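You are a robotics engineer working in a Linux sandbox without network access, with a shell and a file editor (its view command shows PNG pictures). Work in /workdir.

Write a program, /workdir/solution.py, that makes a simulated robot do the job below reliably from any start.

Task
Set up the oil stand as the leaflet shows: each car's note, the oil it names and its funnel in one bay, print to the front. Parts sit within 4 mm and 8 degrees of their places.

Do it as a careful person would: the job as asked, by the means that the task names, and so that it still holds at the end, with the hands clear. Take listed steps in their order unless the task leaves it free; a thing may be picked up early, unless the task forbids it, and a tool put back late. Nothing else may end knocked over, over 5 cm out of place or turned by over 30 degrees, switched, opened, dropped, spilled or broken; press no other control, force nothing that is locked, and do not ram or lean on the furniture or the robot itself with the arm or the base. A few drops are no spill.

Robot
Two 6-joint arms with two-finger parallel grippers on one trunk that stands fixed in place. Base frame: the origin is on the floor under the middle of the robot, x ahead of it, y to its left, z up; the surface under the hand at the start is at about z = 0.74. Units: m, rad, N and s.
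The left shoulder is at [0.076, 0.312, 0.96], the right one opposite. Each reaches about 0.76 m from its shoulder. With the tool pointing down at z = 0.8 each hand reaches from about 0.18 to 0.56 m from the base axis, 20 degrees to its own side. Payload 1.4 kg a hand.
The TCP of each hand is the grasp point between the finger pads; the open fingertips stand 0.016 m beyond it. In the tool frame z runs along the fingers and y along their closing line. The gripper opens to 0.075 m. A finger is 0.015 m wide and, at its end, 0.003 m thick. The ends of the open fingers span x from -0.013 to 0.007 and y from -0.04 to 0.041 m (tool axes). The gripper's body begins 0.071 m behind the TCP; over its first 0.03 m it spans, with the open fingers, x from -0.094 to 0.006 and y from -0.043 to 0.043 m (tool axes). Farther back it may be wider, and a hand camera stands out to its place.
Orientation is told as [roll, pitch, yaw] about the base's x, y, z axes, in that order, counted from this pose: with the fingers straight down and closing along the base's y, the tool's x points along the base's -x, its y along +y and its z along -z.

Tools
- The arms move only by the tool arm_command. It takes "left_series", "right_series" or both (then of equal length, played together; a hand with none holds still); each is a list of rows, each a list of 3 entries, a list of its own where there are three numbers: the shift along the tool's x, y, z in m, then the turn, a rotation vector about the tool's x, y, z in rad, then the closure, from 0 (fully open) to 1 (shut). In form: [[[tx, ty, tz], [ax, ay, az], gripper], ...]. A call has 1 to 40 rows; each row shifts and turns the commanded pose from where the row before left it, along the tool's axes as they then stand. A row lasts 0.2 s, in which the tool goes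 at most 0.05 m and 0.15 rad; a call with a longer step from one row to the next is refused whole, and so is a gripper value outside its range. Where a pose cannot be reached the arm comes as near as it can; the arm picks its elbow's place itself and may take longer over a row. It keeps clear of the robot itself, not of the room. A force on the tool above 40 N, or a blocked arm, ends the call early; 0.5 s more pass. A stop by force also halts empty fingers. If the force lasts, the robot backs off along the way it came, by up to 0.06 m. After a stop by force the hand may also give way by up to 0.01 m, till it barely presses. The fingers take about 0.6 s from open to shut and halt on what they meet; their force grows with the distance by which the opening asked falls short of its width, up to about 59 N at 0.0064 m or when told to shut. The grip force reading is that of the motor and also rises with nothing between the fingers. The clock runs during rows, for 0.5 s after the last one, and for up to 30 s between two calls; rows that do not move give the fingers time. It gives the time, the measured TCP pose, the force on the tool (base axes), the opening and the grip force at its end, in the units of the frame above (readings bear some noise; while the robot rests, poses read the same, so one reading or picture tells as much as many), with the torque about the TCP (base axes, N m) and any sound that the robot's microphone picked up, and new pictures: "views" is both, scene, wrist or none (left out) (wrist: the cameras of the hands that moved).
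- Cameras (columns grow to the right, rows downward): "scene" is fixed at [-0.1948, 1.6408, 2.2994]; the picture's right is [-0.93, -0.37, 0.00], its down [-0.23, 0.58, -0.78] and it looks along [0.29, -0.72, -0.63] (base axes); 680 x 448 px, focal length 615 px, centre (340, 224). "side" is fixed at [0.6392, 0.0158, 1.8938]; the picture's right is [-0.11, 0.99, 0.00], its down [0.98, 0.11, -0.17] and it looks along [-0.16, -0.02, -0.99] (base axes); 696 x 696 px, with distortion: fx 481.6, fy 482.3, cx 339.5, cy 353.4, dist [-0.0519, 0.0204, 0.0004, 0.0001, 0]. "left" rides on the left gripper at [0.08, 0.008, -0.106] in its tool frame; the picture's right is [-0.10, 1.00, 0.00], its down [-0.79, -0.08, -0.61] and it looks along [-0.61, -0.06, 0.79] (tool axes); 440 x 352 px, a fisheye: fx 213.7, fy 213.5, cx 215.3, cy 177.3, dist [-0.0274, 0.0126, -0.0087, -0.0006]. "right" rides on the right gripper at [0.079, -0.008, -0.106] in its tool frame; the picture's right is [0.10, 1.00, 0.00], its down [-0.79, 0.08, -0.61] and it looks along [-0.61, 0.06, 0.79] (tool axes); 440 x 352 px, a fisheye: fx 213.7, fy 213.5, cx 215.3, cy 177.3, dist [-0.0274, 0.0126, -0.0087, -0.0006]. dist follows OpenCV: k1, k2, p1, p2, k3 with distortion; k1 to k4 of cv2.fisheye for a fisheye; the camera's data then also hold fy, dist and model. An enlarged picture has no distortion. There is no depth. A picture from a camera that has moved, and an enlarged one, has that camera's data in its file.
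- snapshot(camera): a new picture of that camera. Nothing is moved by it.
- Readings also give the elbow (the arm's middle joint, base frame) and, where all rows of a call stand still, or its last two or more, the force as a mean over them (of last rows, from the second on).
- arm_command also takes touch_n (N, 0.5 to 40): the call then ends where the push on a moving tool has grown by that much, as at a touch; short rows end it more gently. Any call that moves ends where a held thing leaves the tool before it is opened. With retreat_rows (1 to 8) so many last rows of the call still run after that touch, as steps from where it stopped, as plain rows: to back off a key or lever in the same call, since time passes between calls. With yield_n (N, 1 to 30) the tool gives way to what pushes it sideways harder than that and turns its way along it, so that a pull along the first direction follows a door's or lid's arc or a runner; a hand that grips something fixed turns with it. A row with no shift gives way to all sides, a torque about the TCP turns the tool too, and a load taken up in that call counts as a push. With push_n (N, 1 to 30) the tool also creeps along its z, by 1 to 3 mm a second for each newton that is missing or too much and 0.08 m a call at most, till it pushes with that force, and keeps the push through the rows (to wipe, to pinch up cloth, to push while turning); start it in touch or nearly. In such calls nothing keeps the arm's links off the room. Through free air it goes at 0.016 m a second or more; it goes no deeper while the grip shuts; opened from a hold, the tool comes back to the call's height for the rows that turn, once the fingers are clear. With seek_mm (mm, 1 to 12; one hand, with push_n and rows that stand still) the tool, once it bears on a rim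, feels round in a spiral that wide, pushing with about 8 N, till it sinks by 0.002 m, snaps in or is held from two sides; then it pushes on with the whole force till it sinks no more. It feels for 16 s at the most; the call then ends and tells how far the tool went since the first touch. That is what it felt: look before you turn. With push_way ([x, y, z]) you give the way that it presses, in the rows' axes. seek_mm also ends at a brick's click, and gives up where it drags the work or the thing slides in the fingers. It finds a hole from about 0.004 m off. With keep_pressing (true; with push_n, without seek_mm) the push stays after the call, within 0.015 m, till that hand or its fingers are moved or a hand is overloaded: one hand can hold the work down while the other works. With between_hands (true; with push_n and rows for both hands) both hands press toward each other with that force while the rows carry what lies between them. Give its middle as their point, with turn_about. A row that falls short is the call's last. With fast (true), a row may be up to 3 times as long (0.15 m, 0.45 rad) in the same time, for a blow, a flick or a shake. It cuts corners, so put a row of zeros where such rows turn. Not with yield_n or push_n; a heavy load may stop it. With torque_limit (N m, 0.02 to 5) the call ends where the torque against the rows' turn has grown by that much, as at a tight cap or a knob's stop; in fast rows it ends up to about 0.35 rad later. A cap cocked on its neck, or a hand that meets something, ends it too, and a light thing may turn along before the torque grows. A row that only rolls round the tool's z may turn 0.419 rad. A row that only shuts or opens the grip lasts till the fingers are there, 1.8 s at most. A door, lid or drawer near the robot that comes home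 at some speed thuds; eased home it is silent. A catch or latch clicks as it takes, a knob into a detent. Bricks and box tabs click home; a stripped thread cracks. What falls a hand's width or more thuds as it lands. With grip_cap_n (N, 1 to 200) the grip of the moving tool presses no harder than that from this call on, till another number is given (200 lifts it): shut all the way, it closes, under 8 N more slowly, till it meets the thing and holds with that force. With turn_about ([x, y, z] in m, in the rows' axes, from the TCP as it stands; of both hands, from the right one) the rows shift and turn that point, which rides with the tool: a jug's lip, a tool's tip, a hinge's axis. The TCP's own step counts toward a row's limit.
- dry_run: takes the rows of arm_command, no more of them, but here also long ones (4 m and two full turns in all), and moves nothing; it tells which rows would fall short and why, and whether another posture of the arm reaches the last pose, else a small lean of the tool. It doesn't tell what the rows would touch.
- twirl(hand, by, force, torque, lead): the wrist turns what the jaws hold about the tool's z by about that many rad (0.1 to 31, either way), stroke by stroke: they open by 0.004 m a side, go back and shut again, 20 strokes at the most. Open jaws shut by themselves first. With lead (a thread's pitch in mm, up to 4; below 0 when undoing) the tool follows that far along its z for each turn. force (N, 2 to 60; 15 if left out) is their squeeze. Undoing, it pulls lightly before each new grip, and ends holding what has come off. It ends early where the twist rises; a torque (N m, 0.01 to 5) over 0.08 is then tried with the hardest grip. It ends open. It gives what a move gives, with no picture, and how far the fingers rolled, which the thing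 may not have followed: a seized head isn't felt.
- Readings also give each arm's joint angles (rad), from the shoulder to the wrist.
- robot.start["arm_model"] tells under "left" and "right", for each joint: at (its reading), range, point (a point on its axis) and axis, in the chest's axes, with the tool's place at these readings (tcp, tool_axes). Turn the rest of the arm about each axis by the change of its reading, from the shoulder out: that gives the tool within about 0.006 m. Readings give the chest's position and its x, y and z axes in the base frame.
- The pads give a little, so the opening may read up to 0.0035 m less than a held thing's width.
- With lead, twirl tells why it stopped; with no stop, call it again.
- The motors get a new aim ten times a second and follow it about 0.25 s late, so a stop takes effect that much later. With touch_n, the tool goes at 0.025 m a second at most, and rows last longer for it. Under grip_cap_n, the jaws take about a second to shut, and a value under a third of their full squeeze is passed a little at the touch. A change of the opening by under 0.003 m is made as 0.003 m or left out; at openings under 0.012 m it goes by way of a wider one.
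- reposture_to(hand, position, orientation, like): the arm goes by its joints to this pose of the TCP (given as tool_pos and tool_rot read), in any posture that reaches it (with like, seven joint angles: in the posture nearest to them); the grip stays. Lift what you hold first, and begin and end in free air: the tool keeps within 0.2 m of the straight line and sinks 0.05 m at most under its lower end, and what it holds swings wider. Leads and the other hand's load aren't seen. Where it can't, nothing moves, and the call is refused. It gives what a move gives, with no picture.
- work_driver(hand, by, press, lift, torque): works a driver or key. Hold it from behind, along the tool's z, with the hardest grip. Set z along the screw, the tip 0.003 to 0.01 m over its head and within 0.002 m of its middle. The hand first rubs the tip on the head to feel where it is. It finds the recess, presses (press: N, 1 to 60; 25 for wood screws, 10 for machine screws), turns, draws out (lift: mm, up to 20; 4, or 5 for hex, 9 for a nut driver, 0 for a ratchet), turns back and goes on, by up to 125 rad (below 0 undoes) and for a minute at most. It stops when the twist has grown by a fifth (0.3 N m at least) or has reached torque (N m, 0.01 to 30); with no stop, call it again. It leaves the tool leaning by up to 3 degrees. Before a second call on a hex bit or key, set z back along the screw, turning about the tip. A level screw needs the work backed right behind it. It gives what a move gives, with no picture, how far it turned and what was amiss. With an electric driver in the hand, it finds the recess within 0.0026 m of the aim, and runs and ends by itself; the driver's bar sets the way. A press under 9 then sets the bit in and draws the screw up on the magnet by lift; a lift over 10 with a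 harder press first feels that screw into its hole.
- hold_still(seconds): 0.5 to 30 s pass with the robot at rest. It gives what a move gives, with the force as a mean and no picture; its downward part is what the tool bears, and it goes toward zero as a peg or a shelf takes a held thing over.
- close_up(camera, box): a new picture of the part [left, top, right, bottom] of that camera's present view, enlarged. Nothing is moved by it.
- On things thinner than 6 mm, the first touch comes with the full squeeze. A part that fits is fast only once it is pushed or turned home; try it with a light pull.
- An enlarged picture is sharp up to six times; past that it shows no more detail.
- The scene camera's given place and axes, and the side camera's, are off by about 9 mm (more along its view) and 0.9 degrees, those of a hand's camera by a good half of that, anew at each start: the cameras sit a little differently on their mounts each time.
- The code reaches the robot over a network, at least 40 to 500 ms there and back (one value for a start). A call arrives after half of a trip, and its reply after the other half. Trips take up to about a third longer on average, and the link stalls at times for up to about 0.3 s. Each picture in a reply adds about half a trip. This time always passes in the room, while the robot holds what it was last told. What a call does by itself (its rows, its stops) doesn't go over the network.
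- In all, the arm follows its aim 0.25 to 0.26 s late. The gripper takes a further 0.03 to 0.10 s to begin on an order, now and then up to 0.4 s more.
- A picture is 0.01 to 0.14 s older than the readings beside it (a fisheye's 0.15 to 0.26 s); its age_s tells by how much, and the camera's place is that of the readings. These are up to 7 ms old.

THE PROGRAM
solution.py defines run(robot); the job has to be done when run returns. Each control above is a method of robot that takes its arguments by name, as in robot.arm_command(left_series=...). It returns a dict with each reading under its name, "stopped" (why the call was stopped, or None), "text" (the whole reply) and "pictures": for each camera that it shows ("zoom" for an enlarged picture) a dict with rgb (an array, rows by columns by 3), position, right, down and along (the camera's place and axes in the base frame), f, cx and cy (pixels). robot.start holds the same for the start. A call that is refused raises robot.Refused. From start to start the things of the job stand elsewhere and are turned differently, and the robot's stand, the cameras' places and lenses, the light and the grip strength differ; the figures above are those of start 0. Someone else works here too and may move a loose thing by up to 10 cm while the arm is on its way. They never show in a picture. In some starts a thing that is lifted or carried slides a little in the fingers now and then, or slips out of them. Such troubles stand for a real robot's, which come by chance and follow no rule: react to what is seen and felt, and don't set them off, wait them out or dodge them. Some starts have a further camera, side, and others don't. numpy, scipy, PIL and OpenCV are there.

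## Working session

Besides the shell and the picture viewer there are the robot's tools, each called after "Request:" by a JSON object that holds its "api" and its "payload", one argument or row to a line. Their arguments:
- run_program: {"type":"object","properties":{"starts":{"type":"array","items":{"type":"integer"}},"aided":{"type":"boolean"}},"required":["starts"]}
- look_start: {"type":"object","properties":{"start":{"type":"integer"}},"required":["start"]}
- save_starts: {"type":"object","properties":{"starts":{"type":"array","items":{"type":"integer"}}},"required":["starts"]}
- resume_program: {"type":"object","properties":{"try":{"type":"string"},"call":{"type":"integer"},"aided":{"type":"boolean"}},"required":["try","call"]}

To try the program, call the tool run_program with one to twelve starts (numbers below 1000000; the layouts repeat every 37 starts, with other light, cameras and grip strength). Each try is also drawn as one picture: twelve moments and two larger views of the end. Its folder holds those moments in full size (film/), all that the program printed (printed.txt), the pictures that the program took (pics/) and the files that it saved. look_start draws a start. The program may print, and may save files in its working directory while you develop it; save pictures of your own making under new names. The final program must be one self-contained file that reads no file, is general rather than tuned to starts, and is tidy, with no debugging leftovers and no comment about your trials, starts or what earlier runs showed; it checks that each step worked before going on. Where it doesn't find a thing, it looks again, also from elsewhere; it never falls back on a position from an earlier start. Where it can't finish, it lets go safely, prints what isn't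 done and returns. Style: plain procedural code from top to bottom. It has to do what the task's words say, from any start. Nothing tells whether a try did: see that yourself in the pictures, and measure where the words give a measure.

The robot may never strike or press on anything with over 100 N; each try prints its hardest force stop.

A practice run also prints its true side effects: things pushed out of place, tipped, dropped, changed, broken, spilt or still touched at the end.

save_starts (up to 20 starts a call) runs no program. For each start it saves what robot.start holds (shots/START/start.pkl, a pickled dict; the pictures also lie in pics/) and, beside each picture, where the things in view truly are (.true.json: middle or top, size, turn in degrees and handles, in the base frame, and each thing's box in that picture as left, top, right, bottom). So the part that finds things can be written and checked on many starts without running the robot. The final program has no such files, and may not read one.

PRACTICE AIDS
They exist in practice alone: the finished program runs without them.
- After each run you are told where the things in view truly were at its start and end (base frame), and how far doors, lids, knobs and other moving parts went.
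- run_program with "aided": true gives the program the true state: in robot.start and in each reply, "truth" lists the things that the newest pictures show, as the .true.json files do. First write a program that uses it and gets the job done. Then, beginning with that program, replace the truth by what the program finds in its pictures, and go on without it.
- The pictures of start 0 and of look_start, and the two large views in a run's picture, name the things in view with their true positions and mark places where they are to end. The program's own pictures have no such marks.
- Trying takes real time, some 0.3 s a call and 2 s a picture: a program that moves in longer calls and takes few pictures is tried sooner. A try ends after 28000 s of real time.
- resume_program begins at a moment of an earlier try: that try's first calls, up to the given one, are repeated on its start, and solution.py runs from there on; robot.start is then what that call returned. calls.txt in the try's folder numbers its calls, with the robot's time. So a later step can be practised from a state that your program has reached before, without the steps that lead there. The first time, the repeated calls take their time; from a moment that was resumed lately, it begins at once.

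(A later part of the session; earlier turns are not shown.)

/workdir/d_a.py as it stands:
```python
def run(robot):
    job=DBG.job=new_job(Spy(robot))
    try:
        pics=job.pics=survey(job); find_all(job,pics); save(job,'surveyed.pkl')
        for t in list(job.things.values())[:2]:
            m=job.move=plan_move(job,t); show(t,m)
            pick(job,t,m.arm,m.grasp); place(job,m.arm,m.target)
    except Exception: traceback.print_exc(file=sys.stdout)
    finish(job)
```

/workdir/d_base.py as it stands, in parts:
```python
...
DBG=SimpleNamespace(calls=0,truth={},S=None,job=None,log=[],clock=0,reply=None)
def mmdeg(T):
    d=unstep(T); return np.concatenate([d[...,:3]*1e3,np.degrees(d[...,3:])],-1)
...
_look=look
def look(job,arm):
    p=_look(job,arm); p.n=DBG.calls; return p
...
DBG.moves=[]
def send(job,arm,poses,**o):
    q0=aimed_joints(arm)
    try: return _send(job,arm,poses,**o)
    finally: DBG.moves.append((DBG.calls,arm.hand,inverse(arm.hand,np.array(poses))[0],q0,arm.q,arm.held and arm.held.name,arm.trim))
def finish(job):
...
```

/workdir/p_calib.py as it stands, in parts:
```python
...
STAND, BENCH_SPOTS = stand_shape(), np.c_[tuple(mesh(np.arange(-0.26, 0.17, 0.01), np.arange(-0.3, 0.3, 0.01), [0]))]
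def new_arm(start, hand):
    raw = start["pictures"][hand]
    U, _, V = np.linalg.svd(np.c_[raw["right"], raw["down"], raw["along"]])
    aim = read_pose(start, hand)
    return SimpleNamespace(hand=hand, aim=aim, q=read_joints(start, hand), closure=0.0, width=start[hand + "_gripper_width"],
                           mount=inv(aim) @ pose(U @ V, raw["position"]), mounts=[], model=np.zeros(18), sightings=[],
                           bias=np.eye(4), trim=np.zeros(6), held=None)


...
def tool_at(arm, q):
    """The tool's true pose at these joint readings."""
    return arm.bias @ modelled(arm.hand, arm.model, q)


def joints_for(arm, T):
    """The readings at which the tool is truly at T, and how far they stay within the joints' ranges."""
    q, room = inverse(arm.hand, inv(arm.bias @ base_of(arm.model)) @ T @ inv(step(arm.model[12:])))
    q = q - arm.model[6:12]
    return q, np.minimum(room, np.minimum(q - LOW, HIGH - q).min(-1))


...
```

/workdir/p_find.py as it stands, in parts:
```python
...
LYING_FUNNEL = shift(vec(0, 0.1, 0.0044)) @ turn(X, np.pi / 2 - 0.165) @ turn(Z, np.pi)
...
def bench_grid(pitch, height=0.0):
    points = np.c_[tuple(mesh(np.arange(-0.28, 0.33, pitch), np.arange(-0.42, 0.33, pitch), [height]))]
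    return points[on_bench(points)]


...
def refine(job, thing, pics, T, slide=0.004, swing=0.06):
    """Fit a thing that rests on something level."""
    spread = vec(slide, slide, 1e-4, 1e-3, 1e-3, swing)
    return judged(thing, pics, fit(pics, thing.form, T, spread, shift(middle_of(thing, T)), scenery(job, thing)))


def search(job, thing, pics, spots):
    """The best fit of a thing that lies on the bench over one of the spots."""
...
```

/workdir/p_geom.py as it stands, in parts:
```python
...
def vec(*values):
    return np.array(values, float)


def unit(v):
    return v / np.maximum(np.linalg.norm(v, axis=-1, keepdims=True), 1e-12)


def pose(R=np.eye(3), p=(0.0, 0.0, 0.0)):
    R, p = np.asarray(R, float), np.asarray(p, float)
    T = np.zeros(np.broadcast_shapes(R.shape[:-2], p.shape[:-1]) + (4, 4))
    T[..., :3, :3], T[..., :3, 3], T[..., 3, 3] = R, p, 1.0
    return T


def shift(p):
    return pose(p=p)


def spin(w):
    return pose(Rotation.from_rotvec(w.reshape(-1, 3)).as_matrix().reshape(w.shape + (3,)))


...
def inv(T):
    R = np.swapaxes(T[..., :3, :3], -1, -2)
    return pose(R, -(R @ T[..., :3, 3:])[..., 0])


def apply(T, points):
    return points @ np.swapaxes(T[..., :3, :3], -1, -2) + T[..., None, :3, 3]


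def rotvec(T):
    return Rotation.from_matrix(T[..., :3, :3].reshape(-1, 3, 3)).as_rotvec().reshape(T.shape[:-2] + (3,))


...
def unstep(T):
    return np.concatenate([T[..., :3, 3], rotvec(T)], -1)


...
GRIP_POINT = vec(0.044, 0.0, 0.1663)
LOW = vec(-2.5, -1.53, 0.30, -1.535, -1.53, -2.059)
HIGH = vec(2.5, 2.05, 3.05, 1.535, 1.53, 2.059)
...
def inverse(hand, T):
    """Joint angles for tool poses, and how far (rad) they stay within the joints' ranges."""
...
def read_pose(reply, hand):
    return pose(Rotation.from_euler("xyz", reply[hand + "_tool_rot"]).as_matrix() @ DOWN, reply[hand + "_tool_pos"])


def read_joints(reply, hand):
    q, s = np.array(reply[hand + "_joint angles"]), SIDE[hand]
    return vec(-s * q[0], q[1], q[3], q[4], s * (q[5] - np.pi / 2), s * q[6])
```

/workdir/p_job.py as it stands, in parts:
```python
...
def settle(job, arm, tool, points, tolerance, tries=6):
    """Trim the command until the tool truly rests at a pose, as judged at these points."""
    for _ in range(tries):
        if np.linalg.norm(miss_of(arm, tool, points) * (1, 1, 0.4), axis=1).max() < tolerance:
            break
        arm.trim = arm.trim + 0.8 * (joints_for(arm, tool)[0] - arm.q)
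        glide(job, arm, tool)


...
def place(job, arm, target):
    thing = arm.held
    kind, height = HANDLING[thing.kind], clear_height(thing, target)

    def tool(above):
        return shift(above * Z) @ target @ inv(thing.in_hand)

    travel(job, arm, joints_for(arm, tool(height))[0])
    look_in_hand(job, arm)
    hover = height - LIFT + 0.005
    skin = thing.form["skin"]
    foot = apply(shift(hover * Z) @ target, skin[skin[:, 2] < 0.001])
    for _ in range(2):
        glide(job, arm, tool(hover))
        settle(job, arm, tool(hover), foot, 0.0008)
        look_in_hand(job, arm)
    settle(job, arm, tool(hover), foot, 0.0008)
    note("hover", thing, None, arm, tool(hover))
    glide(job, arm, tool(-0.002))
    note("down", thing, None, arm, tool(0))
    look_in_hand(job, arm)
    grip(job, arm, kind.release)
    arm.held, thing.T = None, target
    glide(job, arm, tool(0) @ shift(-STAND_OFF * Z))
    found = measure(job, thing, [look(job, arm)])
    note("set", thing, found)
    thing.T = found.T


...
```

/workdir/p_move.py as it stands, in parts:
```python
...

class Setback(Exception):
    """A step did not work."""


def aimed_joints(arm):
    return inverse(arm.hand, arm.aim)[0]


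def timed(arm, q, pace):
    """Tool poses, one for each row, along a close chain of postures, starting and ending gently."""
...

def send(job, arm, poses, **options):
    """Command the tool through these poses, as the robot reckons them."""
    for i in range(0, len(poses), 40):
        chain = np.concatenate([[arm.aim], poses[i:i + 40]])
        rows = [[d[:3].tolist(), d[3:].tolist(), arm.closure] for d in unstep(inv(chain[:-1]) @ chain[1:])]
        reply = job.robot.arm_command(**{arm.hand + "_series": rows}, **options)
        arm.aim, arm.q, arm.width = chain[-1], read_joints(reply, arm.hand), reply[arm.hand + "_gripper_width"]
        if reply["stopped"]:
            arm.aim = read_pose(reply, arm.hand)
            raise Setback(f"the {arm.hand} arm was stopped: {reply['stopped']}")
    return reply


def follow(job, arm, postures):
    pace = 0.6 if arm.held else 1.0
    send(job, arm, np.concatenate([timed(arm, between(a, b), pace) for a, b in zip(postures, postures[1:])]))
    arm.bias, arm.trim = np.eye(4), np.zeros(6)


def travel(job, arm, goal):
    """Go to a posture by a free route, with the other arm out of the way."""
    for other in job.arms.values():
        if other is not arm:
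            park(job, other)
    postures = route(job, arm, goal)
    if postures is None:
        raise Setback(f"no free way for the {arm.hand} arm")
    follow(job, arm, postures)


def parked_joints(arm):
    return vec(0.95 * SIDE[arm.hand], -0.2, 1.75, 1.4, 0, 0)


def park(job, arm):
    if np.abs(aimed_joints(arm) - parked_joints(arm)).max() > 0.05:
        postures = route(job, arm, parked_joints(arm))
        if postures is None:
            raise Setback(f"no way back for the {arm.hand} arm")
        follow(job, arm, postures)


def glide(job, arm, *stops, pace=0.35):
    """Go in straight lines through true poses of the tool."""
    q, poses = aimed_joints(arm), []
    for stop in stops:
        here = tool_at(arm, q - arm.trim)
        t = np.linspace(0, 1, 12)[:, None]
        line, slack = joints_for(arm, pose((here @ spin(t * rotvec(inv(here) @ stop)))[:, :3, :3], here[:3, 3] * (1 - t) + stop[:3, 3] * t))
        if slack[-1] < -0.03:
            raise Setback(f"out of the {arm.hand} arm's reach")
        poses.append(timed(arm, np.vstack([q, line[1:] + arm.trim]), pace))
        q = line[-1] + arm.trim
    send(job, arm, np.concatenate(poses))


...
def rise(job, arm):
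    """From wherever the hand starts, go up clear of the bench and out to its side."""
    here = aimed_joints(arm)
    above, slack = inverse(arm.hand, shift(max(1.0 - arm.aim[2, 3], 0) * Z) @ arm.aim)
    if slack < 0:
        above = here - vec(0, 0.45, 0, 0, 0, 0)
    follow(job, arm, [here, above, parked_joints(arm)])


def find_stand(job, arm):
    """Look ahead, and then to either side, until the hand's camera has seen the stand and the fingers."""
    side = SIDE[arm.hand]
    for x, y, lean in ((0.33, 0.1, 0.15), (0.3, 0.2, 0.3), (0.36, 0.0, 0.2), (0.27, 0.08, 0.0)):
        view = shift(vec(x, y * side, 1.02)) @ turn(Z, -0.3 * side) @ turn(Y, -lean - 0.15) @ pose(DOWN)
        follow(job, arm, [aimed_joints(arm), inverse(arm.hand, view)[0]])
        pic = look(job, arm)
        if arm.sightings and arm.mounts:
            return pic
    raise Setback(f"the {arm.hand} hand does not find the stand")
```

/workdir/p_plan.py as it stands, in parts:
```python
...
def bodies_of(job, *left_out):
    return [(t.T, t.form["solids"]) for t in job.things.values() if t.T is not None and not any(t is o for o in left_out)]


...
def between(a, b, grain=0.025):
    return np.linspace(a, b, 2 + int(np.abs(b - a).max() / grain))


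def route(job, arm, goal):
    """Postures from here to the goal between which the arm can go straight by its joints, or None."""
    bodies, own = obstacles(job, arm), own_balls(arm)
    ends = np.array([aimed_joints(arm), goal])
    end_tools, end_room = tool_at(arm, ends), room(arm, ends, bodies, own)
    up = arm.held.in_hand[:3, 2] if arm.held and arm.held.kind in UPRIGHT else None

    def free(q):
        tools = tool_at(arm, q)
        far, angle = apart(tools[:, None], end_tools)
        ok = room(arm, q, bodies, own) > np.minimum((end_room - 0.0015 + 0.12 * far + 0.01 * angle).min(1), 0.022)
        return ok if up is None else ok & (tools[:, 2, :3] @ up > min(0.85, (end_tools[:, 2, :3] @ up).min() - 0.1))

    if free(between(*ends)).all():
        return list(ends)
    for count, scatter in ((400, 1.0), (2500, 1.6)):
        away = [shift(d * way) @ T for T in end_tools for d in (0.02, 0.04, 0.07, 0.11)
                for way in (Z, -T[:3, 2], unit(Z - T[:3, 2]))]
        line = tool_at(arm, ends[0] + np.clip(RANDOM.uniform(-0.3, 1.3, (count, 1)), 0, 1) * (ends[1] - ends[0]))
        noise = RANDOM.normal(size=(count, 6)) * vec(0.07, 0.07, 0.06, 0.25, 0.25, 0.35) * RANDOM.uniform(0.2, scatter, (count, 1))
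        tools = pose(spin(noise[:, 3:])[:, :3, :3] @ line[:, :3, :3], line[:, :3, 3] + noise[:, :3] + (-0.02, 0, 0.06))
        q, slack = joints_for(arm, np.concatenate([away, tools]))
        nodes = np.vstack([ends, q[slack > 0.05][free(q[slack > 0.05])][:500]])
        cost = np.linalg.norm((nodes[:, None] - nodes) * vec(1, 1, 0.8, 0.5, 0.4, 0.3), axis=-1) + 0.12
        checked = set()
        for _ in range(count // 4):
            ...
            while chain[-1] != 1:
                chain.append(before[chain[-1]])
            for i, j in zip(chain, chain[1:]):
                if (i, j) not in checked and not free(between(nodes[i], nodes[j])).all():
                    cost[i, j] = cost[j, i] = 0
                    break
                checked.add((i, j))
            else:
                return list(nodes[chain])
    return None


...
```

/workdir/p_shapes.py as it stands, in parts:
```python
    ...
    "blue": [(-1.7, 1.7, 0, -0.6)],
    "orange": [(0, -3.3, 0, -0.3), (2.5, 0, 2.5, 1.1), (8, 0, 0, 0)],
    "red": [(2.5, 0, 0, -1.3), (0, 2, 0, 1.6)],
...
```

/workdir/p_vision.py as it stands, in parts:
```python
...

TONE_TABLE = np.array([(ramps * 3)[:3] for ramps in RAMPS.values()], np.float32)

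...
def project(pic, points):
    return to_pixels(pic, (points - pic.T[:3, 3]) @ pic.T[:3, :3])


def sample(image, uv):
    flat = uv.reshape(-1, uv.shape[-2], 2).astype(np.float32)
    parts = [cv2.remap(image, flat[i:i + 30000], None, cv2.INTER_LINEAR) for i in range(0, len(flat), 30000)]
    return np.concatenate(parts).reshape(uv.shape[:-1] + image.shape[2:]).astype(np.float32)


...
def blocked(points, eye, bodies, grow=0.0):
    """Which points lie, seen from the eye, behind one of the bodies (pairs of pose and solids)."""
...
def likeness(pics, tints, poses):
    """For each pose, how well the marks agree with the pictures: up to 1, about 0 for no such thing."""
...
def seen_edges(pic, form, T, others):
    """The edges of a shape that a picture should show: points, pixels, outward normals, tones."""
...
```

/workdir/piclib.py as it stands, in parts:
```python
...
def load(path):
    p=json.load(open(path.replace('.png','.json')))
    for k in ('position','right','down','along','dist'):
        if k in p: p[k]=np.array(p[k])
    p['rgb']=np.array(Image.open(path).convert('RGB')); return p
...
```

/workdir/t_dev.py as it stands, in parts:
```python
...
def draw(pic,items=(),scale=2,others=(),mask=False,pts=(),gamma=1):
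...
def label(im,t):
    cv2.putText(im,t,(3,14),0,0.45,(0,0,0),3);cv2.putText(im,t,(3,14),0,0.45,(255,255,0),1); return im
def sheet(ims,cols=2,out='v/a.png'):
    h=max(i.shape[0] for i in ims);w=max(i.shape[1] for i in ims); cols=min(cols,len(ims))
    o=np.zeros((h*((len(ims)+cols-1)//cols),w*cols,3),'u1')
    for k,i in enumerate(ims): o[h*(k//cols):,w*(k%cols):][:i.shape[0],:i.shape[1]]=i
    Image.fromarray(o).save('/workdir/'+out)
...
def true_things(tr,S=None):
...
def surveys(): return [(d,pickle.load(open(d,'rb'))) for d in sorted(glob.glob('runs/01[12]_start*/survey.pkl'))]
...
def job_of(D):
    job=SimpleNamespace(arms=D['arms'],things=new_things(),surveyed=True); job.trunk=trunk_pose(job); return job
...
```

```bash
cd /workdir && python - <<'E'
s=open('p_move.py').read()
a=s.index('def send('); b=s.index('def travel(')
s=s[:a]+'''def send(job, arm, poses, **options):
    """Command the tool through these poses, as the robot reckons them."""
    for i in range(0, len(poses), 40):
        chain = np.concatenate([[arm.aim], poses[i:i + 40]])
        rows = [[d[:3].tolist(), d[3:].tolist(), arm.closure] for d in unstep(inv(chain[:-1]) @ chain[1:])]
        reply = job.robot.arm_command(**{arm.hand + "_series": rows}, **options)
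        arm.aim, arm.q, arm.width = chain[-1], read_joints(reply, arm.hand), reply[arm.hand + "_gripper_width"]
        if reply["stopped"] or "out of reach" in reply["text"]:
            arm.aim = read_pose(reply, arm.hand)
            raise Setback(f"the {arm.hand} arm ended early: {reply['stopped'] or 'out of reach'}")
    return reply


def follow(job, arm, chains, pace, touching=False):
    """Go along close chains of postures. Each joint is led by its friction's play and by the sag seen so far."""
    aim, poses = aimed_joints(arm), []
    for chain in chains:
        lead = arm.sag + PLAY * np.clip(np.gradient(chain, axis=0) * len(chain) / 0.002, -1, 1)
        aims = np.vstack([aim, (chain + lead)[1:]])
        poses.append(timed(arm, aims, pace))
        aim = aims[-1]
    send(job, arm, np.concatenate(poses))
    if not touching:
        arm.sag = np.clip(arm.sag, aim - arm.q - PLAY, aim - arm.q + PLAY)


def swing(job, arm, postures):
    """Go straight by the joints from one posture to the next."""
    follow(job, arm, [between(a, b) for a, b in zip([arm.q, *postures], postures)], 0.6 if arm.held else 1.0)
    arm.bias = np.eye(4)


'''+s[b:]
a=s.index('def glide('); b=s.index('def look(')
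s=s[:a]+'''def glide(job, arm, *stops, pace=0.35, touching=False):
    """Go in straight lines through true poses of the tool."""
    chains, t = [], np.linspace(0, 1, 12)[:, None]
    for here, stop in zip([tool_at(arm, arm.q), *stops], stops):
        turning = (here @ spin(t * rotvec(inv(here) @ stop)))[:, :3, :3]
        chain, slack = joints_for(arm, pose(turning, here[:3, 3] * (1 - t) + stop[:3, 3] * t))
        if slack[-1] < -0.03:
            raise Setback(f"out of the {arm.hand} arm's reach")
        chains.append(chain)
    follow(job, arm, chains, pace, touching)


'''+s[b:]
s=s.replace("    follow(job, arm, postures)\n","    swing(job, arm, postures)\n")
s=s.replace("np.abs(aimed_joints(arm) - parked_joints(arm))","np.abs(arm.q - parked_joints(arm))")
s=s.replace("""    here = aimed_joints(arm)
    above, slack = inverse(arm.hand, shift(max(1.0 - arm.aim[2, 3], 0) * Z) @ arm.aim)
    if slack < 0:
        above = here - vec(0, 0.45, 0, 0, 0, 0)
    follow(job, arm, [here, above, parked_joints(arm)])""","""    above, slack = inverse(arm.hand, shift(max(1.0 - arm.aim[2, 3], 0) * Z) @ arm.aim)
    swing(job, arm, [above if slack > 0 else arm.q - vec(0, 0.45, 0, 0, 0, 0), parked_joints(arm)])""")
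s=s.replace("follow(job, arm, [aimed_joints(arm), inverse(arm.hand, view)[0]])","swing(job, arm, [inverse(arm.hand, view)[0]])")
s=s.replace('''

class Setback''','''
PLAY = np.radians((0.2, 0.3, 0.2, 0.12, 0.22, 0.2))


class Setback''')
open('p_move.py','w').write(s)
s=open('p_calib.py').read()
s=s.replace("trim=np.zeros(6)","sag=np.zeros(6)")
open('p_calib.py','w').write(s)
s=open('p_plan.py').read()
s=s.replace("ends = np.array([aimed_joints(arm), goal])","ends = np.array([arm.q, goal])")
s=s.replace("(end_room - 0.0015 + 0.12 * far + 0.01 * angle).min(1), 0.022)","(np.minimum(0.7 * end_room, end_room) - 0.001 + 0.06 * far + 0.006 * angle).min(1), 0.02)")
s=s.replace("        return list(ends)\n","        return [goal]\n").replace("return list(nodes[chain])","return list(nodes[chain[1:]])")
s=s.replace("for way in (Z, -T[:3, 2], unit(Z - T[:3, 2]))]","for way in (Z, -T[:3, 2], unit(Z - T[:3, 2]), unit(Z - 2 * X))]")
s=s.replace('"""Postures from here to the goal between which the arm can go straight by its joints, or None."""','"""Postures up to the goal, to each of which the arm can go straight by its joints, or None."""')
open('p_plan.py','w').write(s)
s=open('p_geom.py').read()
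s=s.replace("LOW = vec(-2.5, -1.53,","LOW = vec(-2.5, -0.75,")
open('p_geom.py','w').write(s)
s=open('p_job.py').read()
s=s.replace("""        arm.trim = arm.trim + 0.8 * (joints_for(arm, tool)[0] - arm.q)
""","").replace("Trim the command until","Correct the arm until").replace("glide(job, arm, tool(-0.002))","glide(job, arm, tool(-0.002), touching=True)")
open('p_job.py','w').write(s)
s=open('d_base.py').read()
s=s.replace("arm.trim","arm.sag")
s+='''
_glide=glide
def glide(job,arm,*stops,**o):
    _glide(job,arm,*stops,**o)
    if DBG.verbose: print('      glide',DBG.calls,(tool_at(arm,arm.q)-stops[-1])[:3,3]*1e3,np.degrees(arm.sag).round(2).tolist())
DBG.verbose=True
'''
open('d_base.py','w').write(s)
E
cat > t4.py <<'E'
job=SimpleNamespace(**pickle.load(open(sys.argv[1]+'/surveyed.pkl','rb'))); t=job.things['orange funnel']
T=shift([.0095,-.163,0])@shift([0,-.1,0])@LYING_FUNNEL
f=refine(job,t,job.pics,T); print(f.match,f.met,mmdeg(f.T))
f2=search(job,t,job.pics,bench_grid(.008)); print(f2.match,f2.met,mmdeg(f2.T))
print(likeness(job.pics,t.form['marks'],np.array([f.T,f2.T])))
ims=[]
for p in job.pics:
    if len(seen_edges(p,t.form,f.T,[])[0])>50:
        ims.append(label(draw(p,[(t.form,f.T,(0,255,255))],scale=1),'%.2f %.2f'%(likeness([p],t.form['marks'],f.T[None])[0],p.met)))
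sheet(ims,3)
E
./mk t4.py runs/014_start2
```

```text
0.250396286795351 0.5273067517134183 [   6.76 -163.34    4.4    -2.11  115.31 -136.1 ]
0.12943102034977075 0.3244587615072911 [   3.   -197.28    4.4    -0.38 -116.17  137.12]
[0.28 0.24]
```

View /workdir/v/a.png

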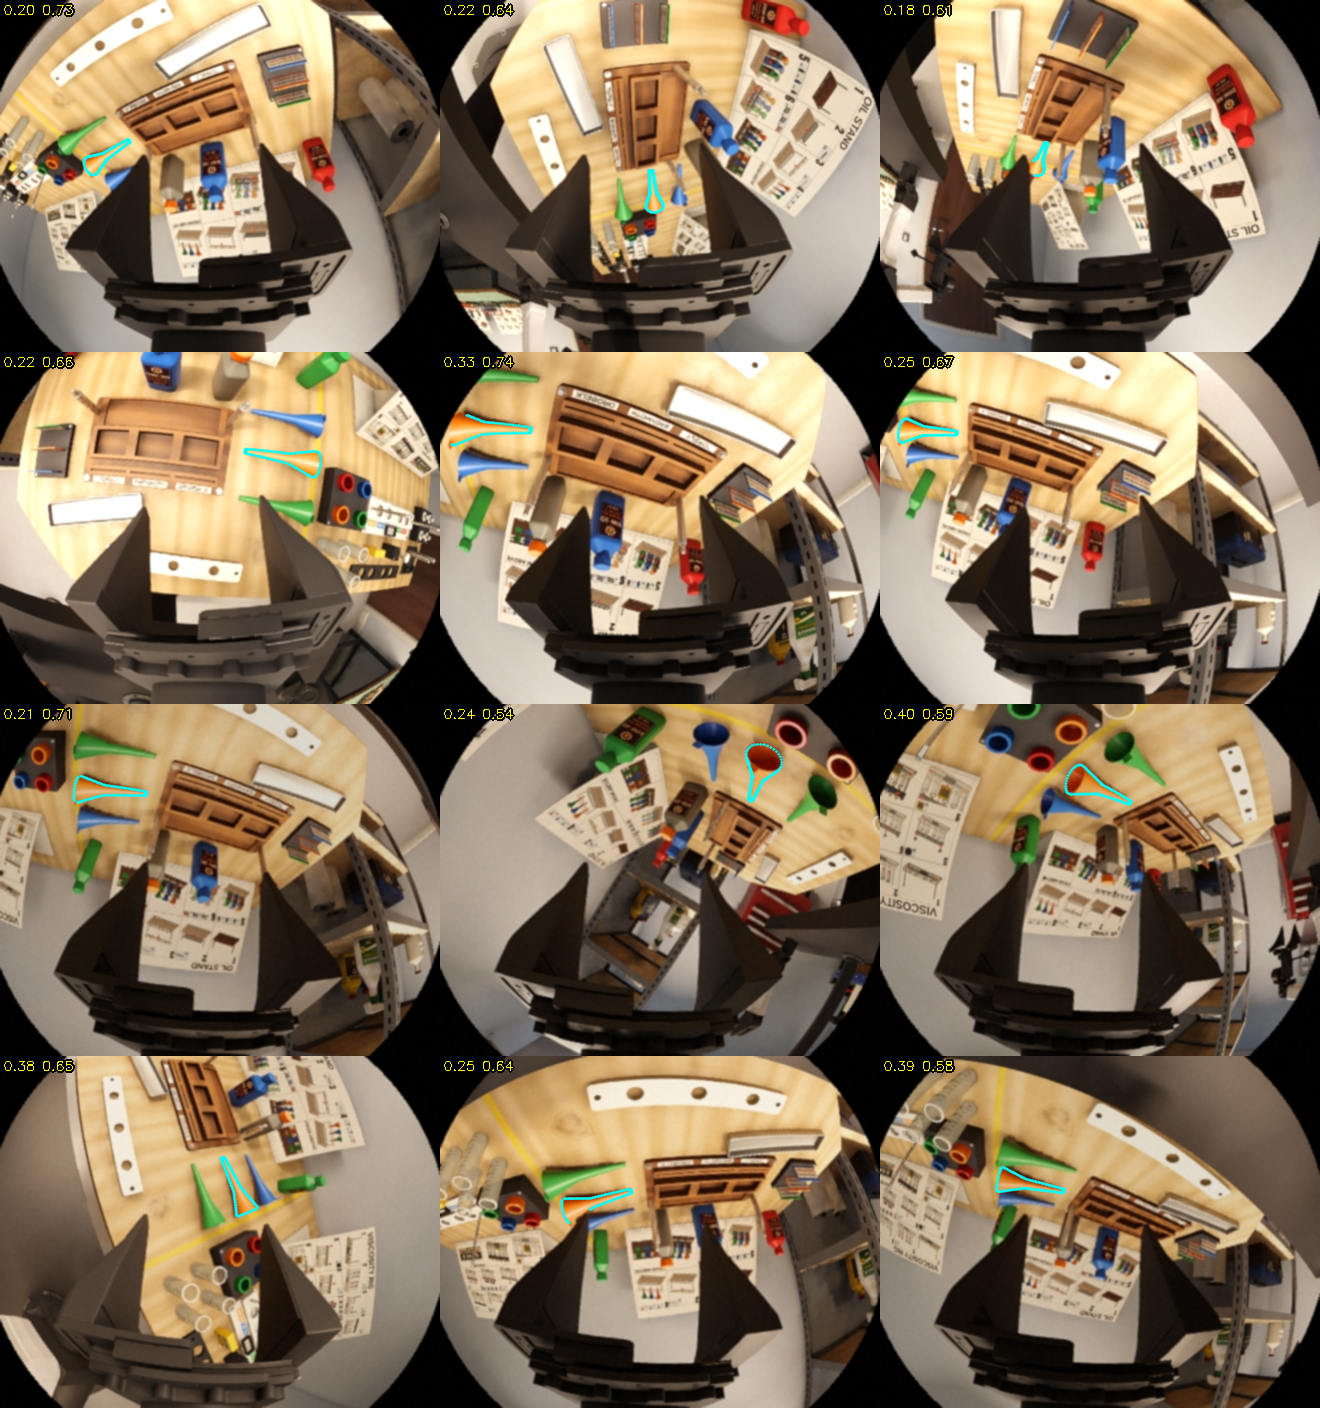

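```bash
cd /workdir && cat >> t_dev.py <<'E'
def all_surveys():
    out=[]
    for d,D in surveys():
        job=job_of(D); job.pics=D['pics']
        for k,T in true_things(D['truth'])[0].items(): job.things[k].T=T
        out.append((d,job))
    for d in sorted(glob.glob('runs/*/surveyed.pkl')): out.append((d,SimpleNamespace(**pickle.load(open(d,'rb')))))
    return out
def logs(p,c):
    r,g,b=np.moveaxis(np.log(c/p.bench+.05),-1,0); return np.stack([r-g,b-g,g],-1)
E
cat > t4.py <<'E'
im=np.full((500,1000,3),255,'u1')
for d,job in all_surveys():
    t=job.things['orange funnel']; T=refine(job,t,job.pics,shift([.0105,-.263,0])@LYING_FUNNEL).T
    m=t.form['marks']; rows=[]
    for name,P,col in (('fun',apply(T,m[m[:,4]>0,:3]),(255,100,0)),('out',BENCH_SPOTS[(BENCH_SPOTS[:,1]<-.15)&(BENCH_SPOTS[:,0]<-.13)][::3],(0,160,0)),('stand',STAND['marks'][STAND['marks'][:,4]>0,:3],(0,0,0))):
        L=[]
        for p in job.pics:
            uv=project(p,P)[None]; ok=(sample(p.free,uv)[0]>0)&~blocked(P,p.T[:3,3],bodies_of(job,t),.003)
            L.append(logs(p,sample(p.rgb,uv)[0,ok]))
        L=np.vstack(L); rows.append('%s %s'%(name,np.percentile(L,[20,50,80],axis=0).T.round(2).ravel()))
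        for l in L[::max(1,len(L)//250)]:
            cv2.circle(im,(int(100+l[0]*350),int(100-l[1]*250)),1,col,-1); cv2.circle(im,(int(600+l[0]*350),int(100-l[2]*250)),1,col,-1)
    print(d[5:16],*rows)
for x in (100,600):
    cv2.line(im,(x,0),(x,500),(0,0,255)); cv2.line(im,(x+70,0),(x+70,500),(200,200,255))
cv2.line(im,(0,100),(1000,100),(0,0,255)); cv2.line(im,(0,150),(1000,150),(200,200,255))
sheet([im])
E
./mk t4.py
```

```text
011_start0/ fun [ 0.18  0.25  0.47 -1.03 -0.49 -0.3  -0.4  -0.1   0.02] out [-0.04 -0.02  0.   -0.04  0.02  0.07  0.06  0.13  0.18] stand [ 0.2   0.28  0.36 -0.39 -0.25 -0.14 -0.88 -0.64 -0.43]
012_start1/ fun [ 0.3   0.4   0.61 -1.56 -0.99 -0.61 -0.34 -0.06  0.1 ] out [-0.04 -0.01  0.02 -0.06 -0.01  0.05 -0.06  0.09  0.21] stand [ 0.21  0.3   0.4  -0.36 -0.19 -0.08 -0.95 -0.67 -0.38]
012_start16 fun [ 0.2   0.31  0.52 -1.39 -0.91 -0.51 -0.33 -0.1   0.06] out [-0.04 -0.01  0.01 -0.04  0.01  0.08 -0.04  0.1   0.19] stand [ 0.21  0.29  0.38 -0.34 -0.18 -0.09 -0.92 -0.65 -0.42]
012_start17 fun [ 0.08  0.19  0.4  -1.04 -0.56 -0.3  -0.27 -0.06  0.07] out [-0.04 -0.01  0.02 -0.04  0.02  0.07  0.01  0.09  0.16] stand [ 0.21  0.28  0.37 -0.34 -0.2  -0.1  -0.83 -0.58 -0.39]
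012_start24 fun [ 0.23  0.33  0.55 -1.35 -0.78 -0.46 -0.36 -0.07  0.07] out [-0.03 -0.01  0.01 -0.03  0.02  0.07  0.04  0.13  0.19] stand [ 0.21  0.29  0.39 -0.36 -0.2  -0.08 -0.91 -0.64 -0.41]
012_start27 fun [ 0.22  0.32  0.5  -1.22 -0.78 -0.51 -0.3  -0.06  0.1 ] out [-0.05 -0.01  0.01 -0.04  0.01  0.11 -0.34  0.07  0.14] stand [ 0.19  0.27  0.37 -0.39 -0.19 -0.07 -0.88 -0.56 -0.32]
012_start3/ fun [ 0.34  0.43  0.64 -1.62 -1.1  -0.71 -0.48 -0.12  0.03] out [-0.04 -0.01  0.01 -0.05  0.01  0.08 -0.03  0.11  0.2 ] stand [ 0.21  0.29  0.39 -0.37 -0.19 -0.06 -0.99 -0.68 -0.42]
012_start40 fun [ 0.24  0.35  0.54 -1.28 -0.83 -0.53 -0.41 -0.08  0.08] out [-0.04 -0.01  0.01 -0.04  0.02  0.09 -0.09  0.07  0.15] stand [ 0.17  0.26  0.35 -0.38 -0.2  -0.07 -0.9  -0.56 -0.29]
012_start7/ fun [ 0.19  0.28  0.5  -1.22 -0.68 -0.4  -0.4  -0.1   0.04] out [-0.04 -0.02  0.   -0.02  0.03  0.08  0.07  0.13  0.18] stand [ 0.18  0.25  0.33 -0.34 -0.18 -0.09 -0.87 -0.6  -0.38]
014_start2/ fun [ 0.06  0.15  0.37 -0.76 -0.26 -0.09 -0.3  -0.03  0.08] out [-0.04 -0.01  0.01 -0.04  0.02  0.07  0.03  0.11  0.16] stand [ 0.2   0.28  0.38 -0.4  -0.24 -0.14 -0.86 -0.58 -0.38]
```

View /workdir/v/a.png

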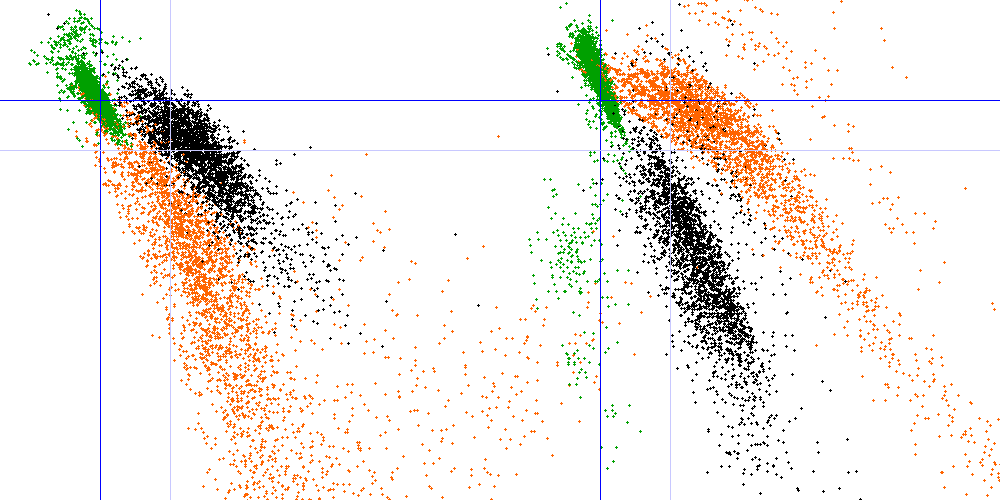

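```bash
cd /workdir && sed -i 's/"orange": \[(0, -3.3, 0, -0.3), (2.5, 0, 2.5, 1.1), (8, 0, 0, 0)\]/"orange": [(0, -5, 0, 0), (8, 0, 3.2, -0.2), (9, 0, 0, 0), (0, 0, 0, 1.6)]/' p_shapes.py && sed -i 's/(ramps \* 3)\[:3\]/(ramps * 4)[:4]/' p_vision.py && cat > t4.py <<'E'
for d,job in all_surveys():
    out=''
    for n in ('orange funnel','grey bottle'):
        t=job.things[n]; T=t.T; t.T=None
        f=search(job,t,job.pics,bench_grid(.008)); out+=' | %.2f %.2f %s'%(f.match,f.met,mmdeg(f.T)[[0,1,5]]); t.T=T
    print(d[5:16],out)
E
./mk t4.py; ./mk sol d_base.py d_a.py
```

```text
011_start0/  | 0.60 0.66 [   5.54 -164.02 -135.79] | 0.65 0.65 [ 136.1   -27.74 -126.32]
012_start1/  | 0.54 0.72 [   5.65 -163.57 -135.89] | 0.66 0.66 [ 117.56  -11.74 -100.56]
012_start16  | 0.63 0.74 [   5.82 -164.19 -135.86] | 0.52 0.52 [134.59 188.28  40.23]
012_start17  | 0.46 0.67 [   6.2  -163.9  -135.86] | 0.47 0.52 [-114.38  201.03 -142.65]
012_start24  | 0.66 0.76 [   6.   -163.93 -135.92] | 0.66 0.66 [  71.81  163.21 -162.74]
012_start27  | 0.61 0.69 [   5.86 -164.79 -135.74] | 0.53 0.53 [115.18 128.21  14.75]
012_start3/  | 0.65 0.72 [   6.14 -164.36 -135.8 ] | 0.70 0.70 [110.56 151.65 169.96]
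012_start40  | 0.65 0.71 [   6.   -164.21 -135.81] | 0.69 0.69 [110.   151.41 170.89]
012_start7/  | 0.65 0.69 [   6.22 -164.5  -135.86] | 0.71 0.71 [ 125.35   58.34 -132.93]
014_start2/  | 0.36 0.56 [   6.57 -163.47 -136.05] | 0.60 0.60 [ 127.61 -102.94   99.86]
```

Request:
{"api": "run_program", "payload": {
  "starts": [0,2],
  "aided": true
}}

```text
start 0: the program ran to its end; ended at 243 s after 108 calls; force stops 0; side effects: none; picture: runs/018_start0/film.png
truly, at the start (base frame, m): drip tray middle [0.344, 0.156, 0.749], turned -104.0 degrees; funnel rail middle [0.326, -0.125, 0.746], turned -81.0 degrees; orange oil note middle [0.51, 0.215, 0.768], turned -90.0 degrees; small grey oil bottle middle [0.671, -0.028, 0.813], turned 142.0 degrees; small orange funnel middle [0.545, -0.232, 0.76], turned 33.0 degrees; blue oil note middle [0.468, 0.215, 0.768], turned -90.0 degrees; small blue oil bottle middle [0.608, 0.225, 0.813], turned 108.0 degrees; small blue funnel middle [0.63, -0.232, 0.76], turned 33.0 degrees; green oil note middle [0.552, 0.215, 0.768], turned -90.0 degrees; small green oil bottle middle [0.815, -0.304, 0.813], turned -165.0 degrees; small green funnel middle [0.45, -0.232, 0.76], turned 147.0 degrees; measuring glass middle [0.32, -0.446, 0.782], turned -90.0 degrees; measuring glass middle [0.32, -0.378, 0.782], turned -90.0 degrees; measuring glass middle [0.385, -0.446, 0.782], turned -90.0 degrees; measuring glass middle [0.385, -0.378, 0.782], turned -90.0 degrees; yellow timer middle [0.383, -0.565, 0.766], turned -90.0 degrees
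truly, at the end (base frame, m): drip tray middle [0.585, 0.003, 0.762], turned -90.0 degrees; funnel rail middle [0.585, 0.0, 0.854], turned -90.0 degrees; orange oil note middle [0.51, 0.215, 0.768], turned -90.0 degrees; small grey oil bottle middle [0.671, -0.028, 0.813], turned 142.0 degrees; small orange funnel middle [0.545, -0.232, 0.76], turned 33.0 degrees; blue oil note middle [0.468, 0.215, 0.768], turned -90.0 degrees; small blue oil bottle middle [0.608, 0.225, 0.813], turned 108.0 degrees; small blue funnel middle [0.63, -0.232, 0.76], turned 33.0 degrees; green oil note middle [0.552, 0.215, 0.768], turned -90.0 degrees; small green oil bottle middle [0.815, -0.304, 0.813], turned -165.0 degrees; small green funnel middle [0.45, -0.232, 0.76], turned 147.0 degrees; oil stand leaflet middle [0.839, -0.037, 0.873], turned -91.0 degrees; red flow cup middle [0.527, -0.378, 0.771], turned -90.0 degrees; orange flow cup middle [0.459, -0.378, 0.771], turned -90.0 degrees; small red oil bottle middle [0.745, 0.262, 0.813], turned -90.0 degrees; measuring glass middle [0.385, -0.378, 0.782], turned -90.0 degrees
0.54, -0.14, 0.65, 0.09, -0.19]
 85   206 in hand   funnel rail   m 0.87/0.95/99 at [-209.  -125.2   26.8] r [-0.  -1.4  9.9] d [ 1.6 -0.2 -1.7 -0.7 -0.2 -1. ] stand 0.84 true [-209.5 -125.    25. ] yaw -80.0 size [266.  40.  12.]
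 87   215 in hand   funnel rail   m 0.72/0.95/99 at [ 44.7  -4.4 151.8] r [-1.4 -3.1 -0.1] d [-0.   0.1 -0.   0.3 -0.   0.2] stand 0.70 true [ 43.5  -5.  151. ] yaw -90.0 size [266.  40.  12.]
      glide 88 [-0.5  0.8 -3.6] [0.19, -0.62, 1.25, -1.57, 1.21, -0.19]
      glide 89 [ 1.2 -0.5 -5.9] [0.19, -0.83, 0.73, -0.6, 1.24, -0.12]
      glide 90 [-3.   1.3 -2.7] [0.19, -0.79, -1.05, 0.21, 1.24, -0.12]
      glide 91 [ 0.1 -0.9  6. ] [0.19, -0.21, -1.05, 0.06, 1.24, -0.12]
      glide 92 [-0.9  1.6 -0.9] [0.19, -0.21, -1.01, -0.05, 1.22, -0.12]
      glide 93 [ 1.2 -0.6  0.3] [0.19, -0.37, -0.73, -0.05, 1.14, -0.12]
      glide 94 [-1.4  0.4 -1.1] [0.19, -0.37, -1.31, 0.38, 1.0, -0.12]
 95   226 in hand   funnel rail   m 0.81/0.95/99 at [ 47.2   1.3 135.7] r [-0.  -3.5 -0. ] d [ 0.1 -0.  -0.2  0.3 -0.1  0.2] stand 0.69 true [ 46.5   1.  134. ] yaw -90.0 size [266.  40.  12.]
      glide 96 [ 0.1 -0.5  1. ] [0.19, -0.37, -1.31, 0.22, 0.98, -0.12]
 97   228 in hand   funnel rail   m 0.81/0.94/99 at [ 48.1   0.9 137.9] r [ 0.3 -3.4  0.1] d [-0.   0.1  0.   0.5 -0.   0.3] stand 0.69 true [ 47.5   1.  136. ] yaw -90.0 size [266.  40.  12.]
      glide 98 [-0.6  1.9  1.6] [0.15, -0.62, -0.37, -0.54, 0.98, -0.04]
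      glide 99 [0.8 0.4 3. ] [0.14, -0.65, 0.28, -0.9, 0.98, -0.0]
      glide 100 [ 0.5  1.1 -1.3] [0.14, -0.78, 0.76, -0.92, 0.98, -0.0]
      glide 101 [-0.5 -0.5 -4.3] [0.13, -0.78, -0.47, 0.19, 1.13, -0.0]
      glide 102 [-1.7  0.7  3.2] [0.13, -0.24, -0.8, 0.18, 1.16, -0.0]
      glide 103 [-0.7 -0.2  1.2] [0.13, 0.14, -1.23, 0.18, 1.16, -0.0]
103   236 hover     funnel rail   miss [-0.7 -0.2  1.2] [-0.   0.1 -0.1] w 39.4 F [ 0.   0.1 -0.5] g 46
      glide 104 [ 0.7 -0.   2. ] [0.13, 0.14, -1.23, 0.18, 1.16, -0.0]
104   237 down      funnel rail   miss [ 0.7 -0.   0. ] [-0.  -0.1 -0. ] w 39.4 F [-2.  -0.7  2.4] g 45
105   238 in hand   funnel rail   m 0.84/0.90/99 at [ 50.2   0.2 115.3] r [ 0.1 -4.8  0. ] d [-0.3  0.1  0.3 -0.6  0.1 -0.3] stand 0.69 true [ 49.5   0.  115. ] yaw -90.0 size [266.  40.  12.]
      glide 107 [0.5 2.5 3.7] [0.13, 0.16, -2.3, 1.48, 0.42, -0.0]
108   243 set       funnel rail   m 0.89/0.89/153 at [ 50.4  -0.3 116. ] r [-0.1 -4.6 -0. ] true [ 49.5   0.  114. ] yaw -90.0 size [266.  40.  12.]

start 2: the program ran to its end; ended at 213 s after 106 calls; force stops 0; side effects: none; picture: runs/018_start2/film.png
truly, at the start (base frame, m): drip tray middle [0.35, 0.108, 0.749], turned -80.0 degrees; funnel rail middle [0.263, -0.059, 0.746], turned -92.0 degrees; orange oil note middle [0.46, 0.215, 0.768], turned -90.0 degrees; small grey oil bottle middle [0.613, -0.103, 0.813], turned 12.0 degrees; small orange funnel middle [0.495, -0.232, 0.76], turned 33.0 degrees; blue oil note middle [0.418, 0.215, 0.768], turned -90.0 degrees; small blue oil bottle middle [0.609, 0.01, 0.813], turned -99.0 degrees; small blue funnel middle [0.58, -0.232, 0.76], turned 33.0 degrees; green oil note middle [0.502, 0.215, 0.768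], turned -90.0 degrees; small green oil bottle middle [0.706, -0.282, 0.813], turned -22.0 degrees; small green funnel middle [0.4, -0.232, 0.76], turned 147.0 degrees; measuring glass middle [0.27, -0.446, 0.782], turned -90.0 degrees; measuring glass middle [0.335, -0.446, 0.782], turned -90.0 degrees; measuring glass middle [0.27, -0.378, 0.782], turned -90.0 degrees; measuring glass middle [0.335, -0.378, 0.782], turned -90.0 degrees; yellow timer middle [0.333, -0.565, 0.766], turned -90.0 degrees
truly, at the end (base frame, m): drip tray middle [0.54, -0.005, 0.765], turned -90.0 degrees; funnel rail middle [0.535, 0.0, 0.854], turned -90.0 degrees; orange oil note middle [0.46, 0.215, 0.768], turned -90.0 degrees; small grey oil bottle middle [0.613, -0.103, 0.813], turned 12.0 degrees; small orange funnel middle [0.495, -0.232, 0.76], turned 33.0 degrees; blue oil note middle [0.418, 0.215, 0.768], turned -90.0 degrees; small blue oil bottle middle [0.609, 0.01, 0.813], turned -99.0 degrees; small blue funnel middle [0.58, -0.232, 0.76], turned 33.0 degrees; green oil note middle [0.502, 0.215, 0.768], turned -90.0 degrees; small green oil bottle middle [0.706, -0.282, 0.813], turned -22.0 degrees; small green funnel middle [0.4, -0.232, 0.76], turned 147.0 degrees; oil stand leaflet middle [0.799, 0.006, 0.873], turned -90.0 degrees; small red oil bottle middle [0.695, 0.262, 0.813], turned -90.0 degrees; measuring glass middle [0.27, -0.446, 0.782], turned -90.0 degrees; measuring glass middle [0.27, -0.378, 0.782], turned -90.0 degrees; measuring glass middle [0.335, -0.446, 0.782], turned -90.0 degrees
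truly, parts that move: spray bottle trigger turns from 0 (shut) to 20 (open) degrees: -0 at the start, -0 to -0 on the way, -0 at the end
ide 80 [-1.  -0.3 -2.5] [0.01, -0.5, -0.45, -0.54, -0.65, -0.0]
      glide 81 [ 0.2  0.7 -1. ] [0.01, -0.88, 0.06, -0.96, -0.65, 0.03]
      glide 82 [-0.  -1.4  0.9] [0.01, -0.88, -0.34, -0.41, -0.58, 0.03]
      glide 83 [0.9 0.5 2.9] [0.01, -0.86, -0.17, -0.59, -0.56, 0.03]
      glide 84 [-1.4 -1.6  1.8] [0.01, -0.86, 0.23, -1.12, -0.56, 0.07]
      glide 85 [0.5 0.6 0.8] [0.01, -0.86, 0.23, -1.14, -0.56, 0.27]
      glide 86 [-1.  -2.4 -1.4] [0.01, -0.86, -0.09, -0.72, -0.42, 0.27]
 87   190 in hand   funnel rail   m 0.75/0.89/108 at [ 49.   -1.4 135.1] r [-0.1 -0.1  0. ] d [ 0.   0.1 -0.  -0.2  0.   0.1] stand 0.10 true [ 49.5  -1.  135. ] yaw -90.0 size [266.  40.  12.]
      glide 88 [1.8 1.1 0.9] [0.01, -0.56, -0.52, -0.11, -0.42, 0.12]
      glide 89 [-1.5 -0.8 -1.3] [0.01, -0.56, -0.67, -0.11, -0.45, 0.12]
      glide 90 [ 0.6 -0.2  3.3] [0.04, -0.56, -0.67, -0.28, -0.45, 0.12]
      glide 91 [ 0.   1.1 -1.7] [0.04, -0.37, -1.05, 0.03, -0.45, 0.12]
      glide 92 [-0.4 -0.9  1.4] [0.04, -0.18, -1.08, 0.06, -0.45, 0.12]
      glide 93 [0.8 1.  2.7] [0.04, 0.0, -1.08, -0.03, -0.59, 0.1]
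      glide 94 [-1.1 -2.2 -0.7] [0.04, -0.01, -0.02, -0.8, -0.59, 0.1]
 95   199 in hand   funnel rail   m 0.77/0.89/108 at [ 48.7  -1.3 135.6] r [ 0.1  0.3 -0.2] d [-0.  -0.   0.   0.1  0.   0. ] stand 0.11 true [ 49.5   0.  135. ] yaw -90.0 size [266.  40.  12.]
      glide 96 [-0.4  1.5 -5. ] [0.04, -0.73, 0.32, -1.17, -0.59, 0.1]
      glide 97 [-0.5 -0.2 -3.1] [0.04, -0.73, -0.7, -0.23, -0.59, 0.1]
      glide 98 [-0.7  1.  -0.5] [0.04, -0.25, -1.73, 0.32, -0.59, 0.05]
      glide 99 [ 0.1 -0.5  4.2] [0.04, 0.23, -1.78, 0.32, -0.59, 0.05]
      glide 100 [1.8 0.1 3.1] [0.04, 0.23, -1.19, -0.01, -0.59, 0.05]
      glide 101 [-0.5 -2.5  0.4] [0.04, 0.02, -0.72, -0.15, -0.59, -0.12]
101   206 hover     funnel rail   miss [-0.5 -2.5  0.4] [-0.   0.  -0.1] w 39.2 F [-2.8  1.  -0.4] g 51
      glide 102 [0.6 0.6 2.1] [0.04, 0.02, -0.72, -0.15, -0.59, -0.12]
102   207 down      funnel rail   miss [0.6 0.6 0.1] [-0.2  0.1 -0.1] w 39.2 F [-0.1 -0.5  3. ] g 51
103   208 in hand   funnel rail   m 0.83/0.93/95 at [ 49.8   0.5 114.5] r [-0.2  0.1 -0.2] d [-0.  -0.2  0.1  0.1  0.   0.1] stand 0.19 true [ 49.5   0.  114. ] yaw -90.0 size [266.  40.  12.]
      glide 105 [ 2.4 -2.3  1.3] [0.04, -0.35, -0.39, 0.05, -0.41, -0.12]
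106   213 set       funnel rail   m 0.93/0.93/118 at [ 49.5   0.8 113.7] r [-0.1  0.4 -0.1] true [ 49.5   0.  114. ] yaw -90.0 size [266.  40.  12.]
```

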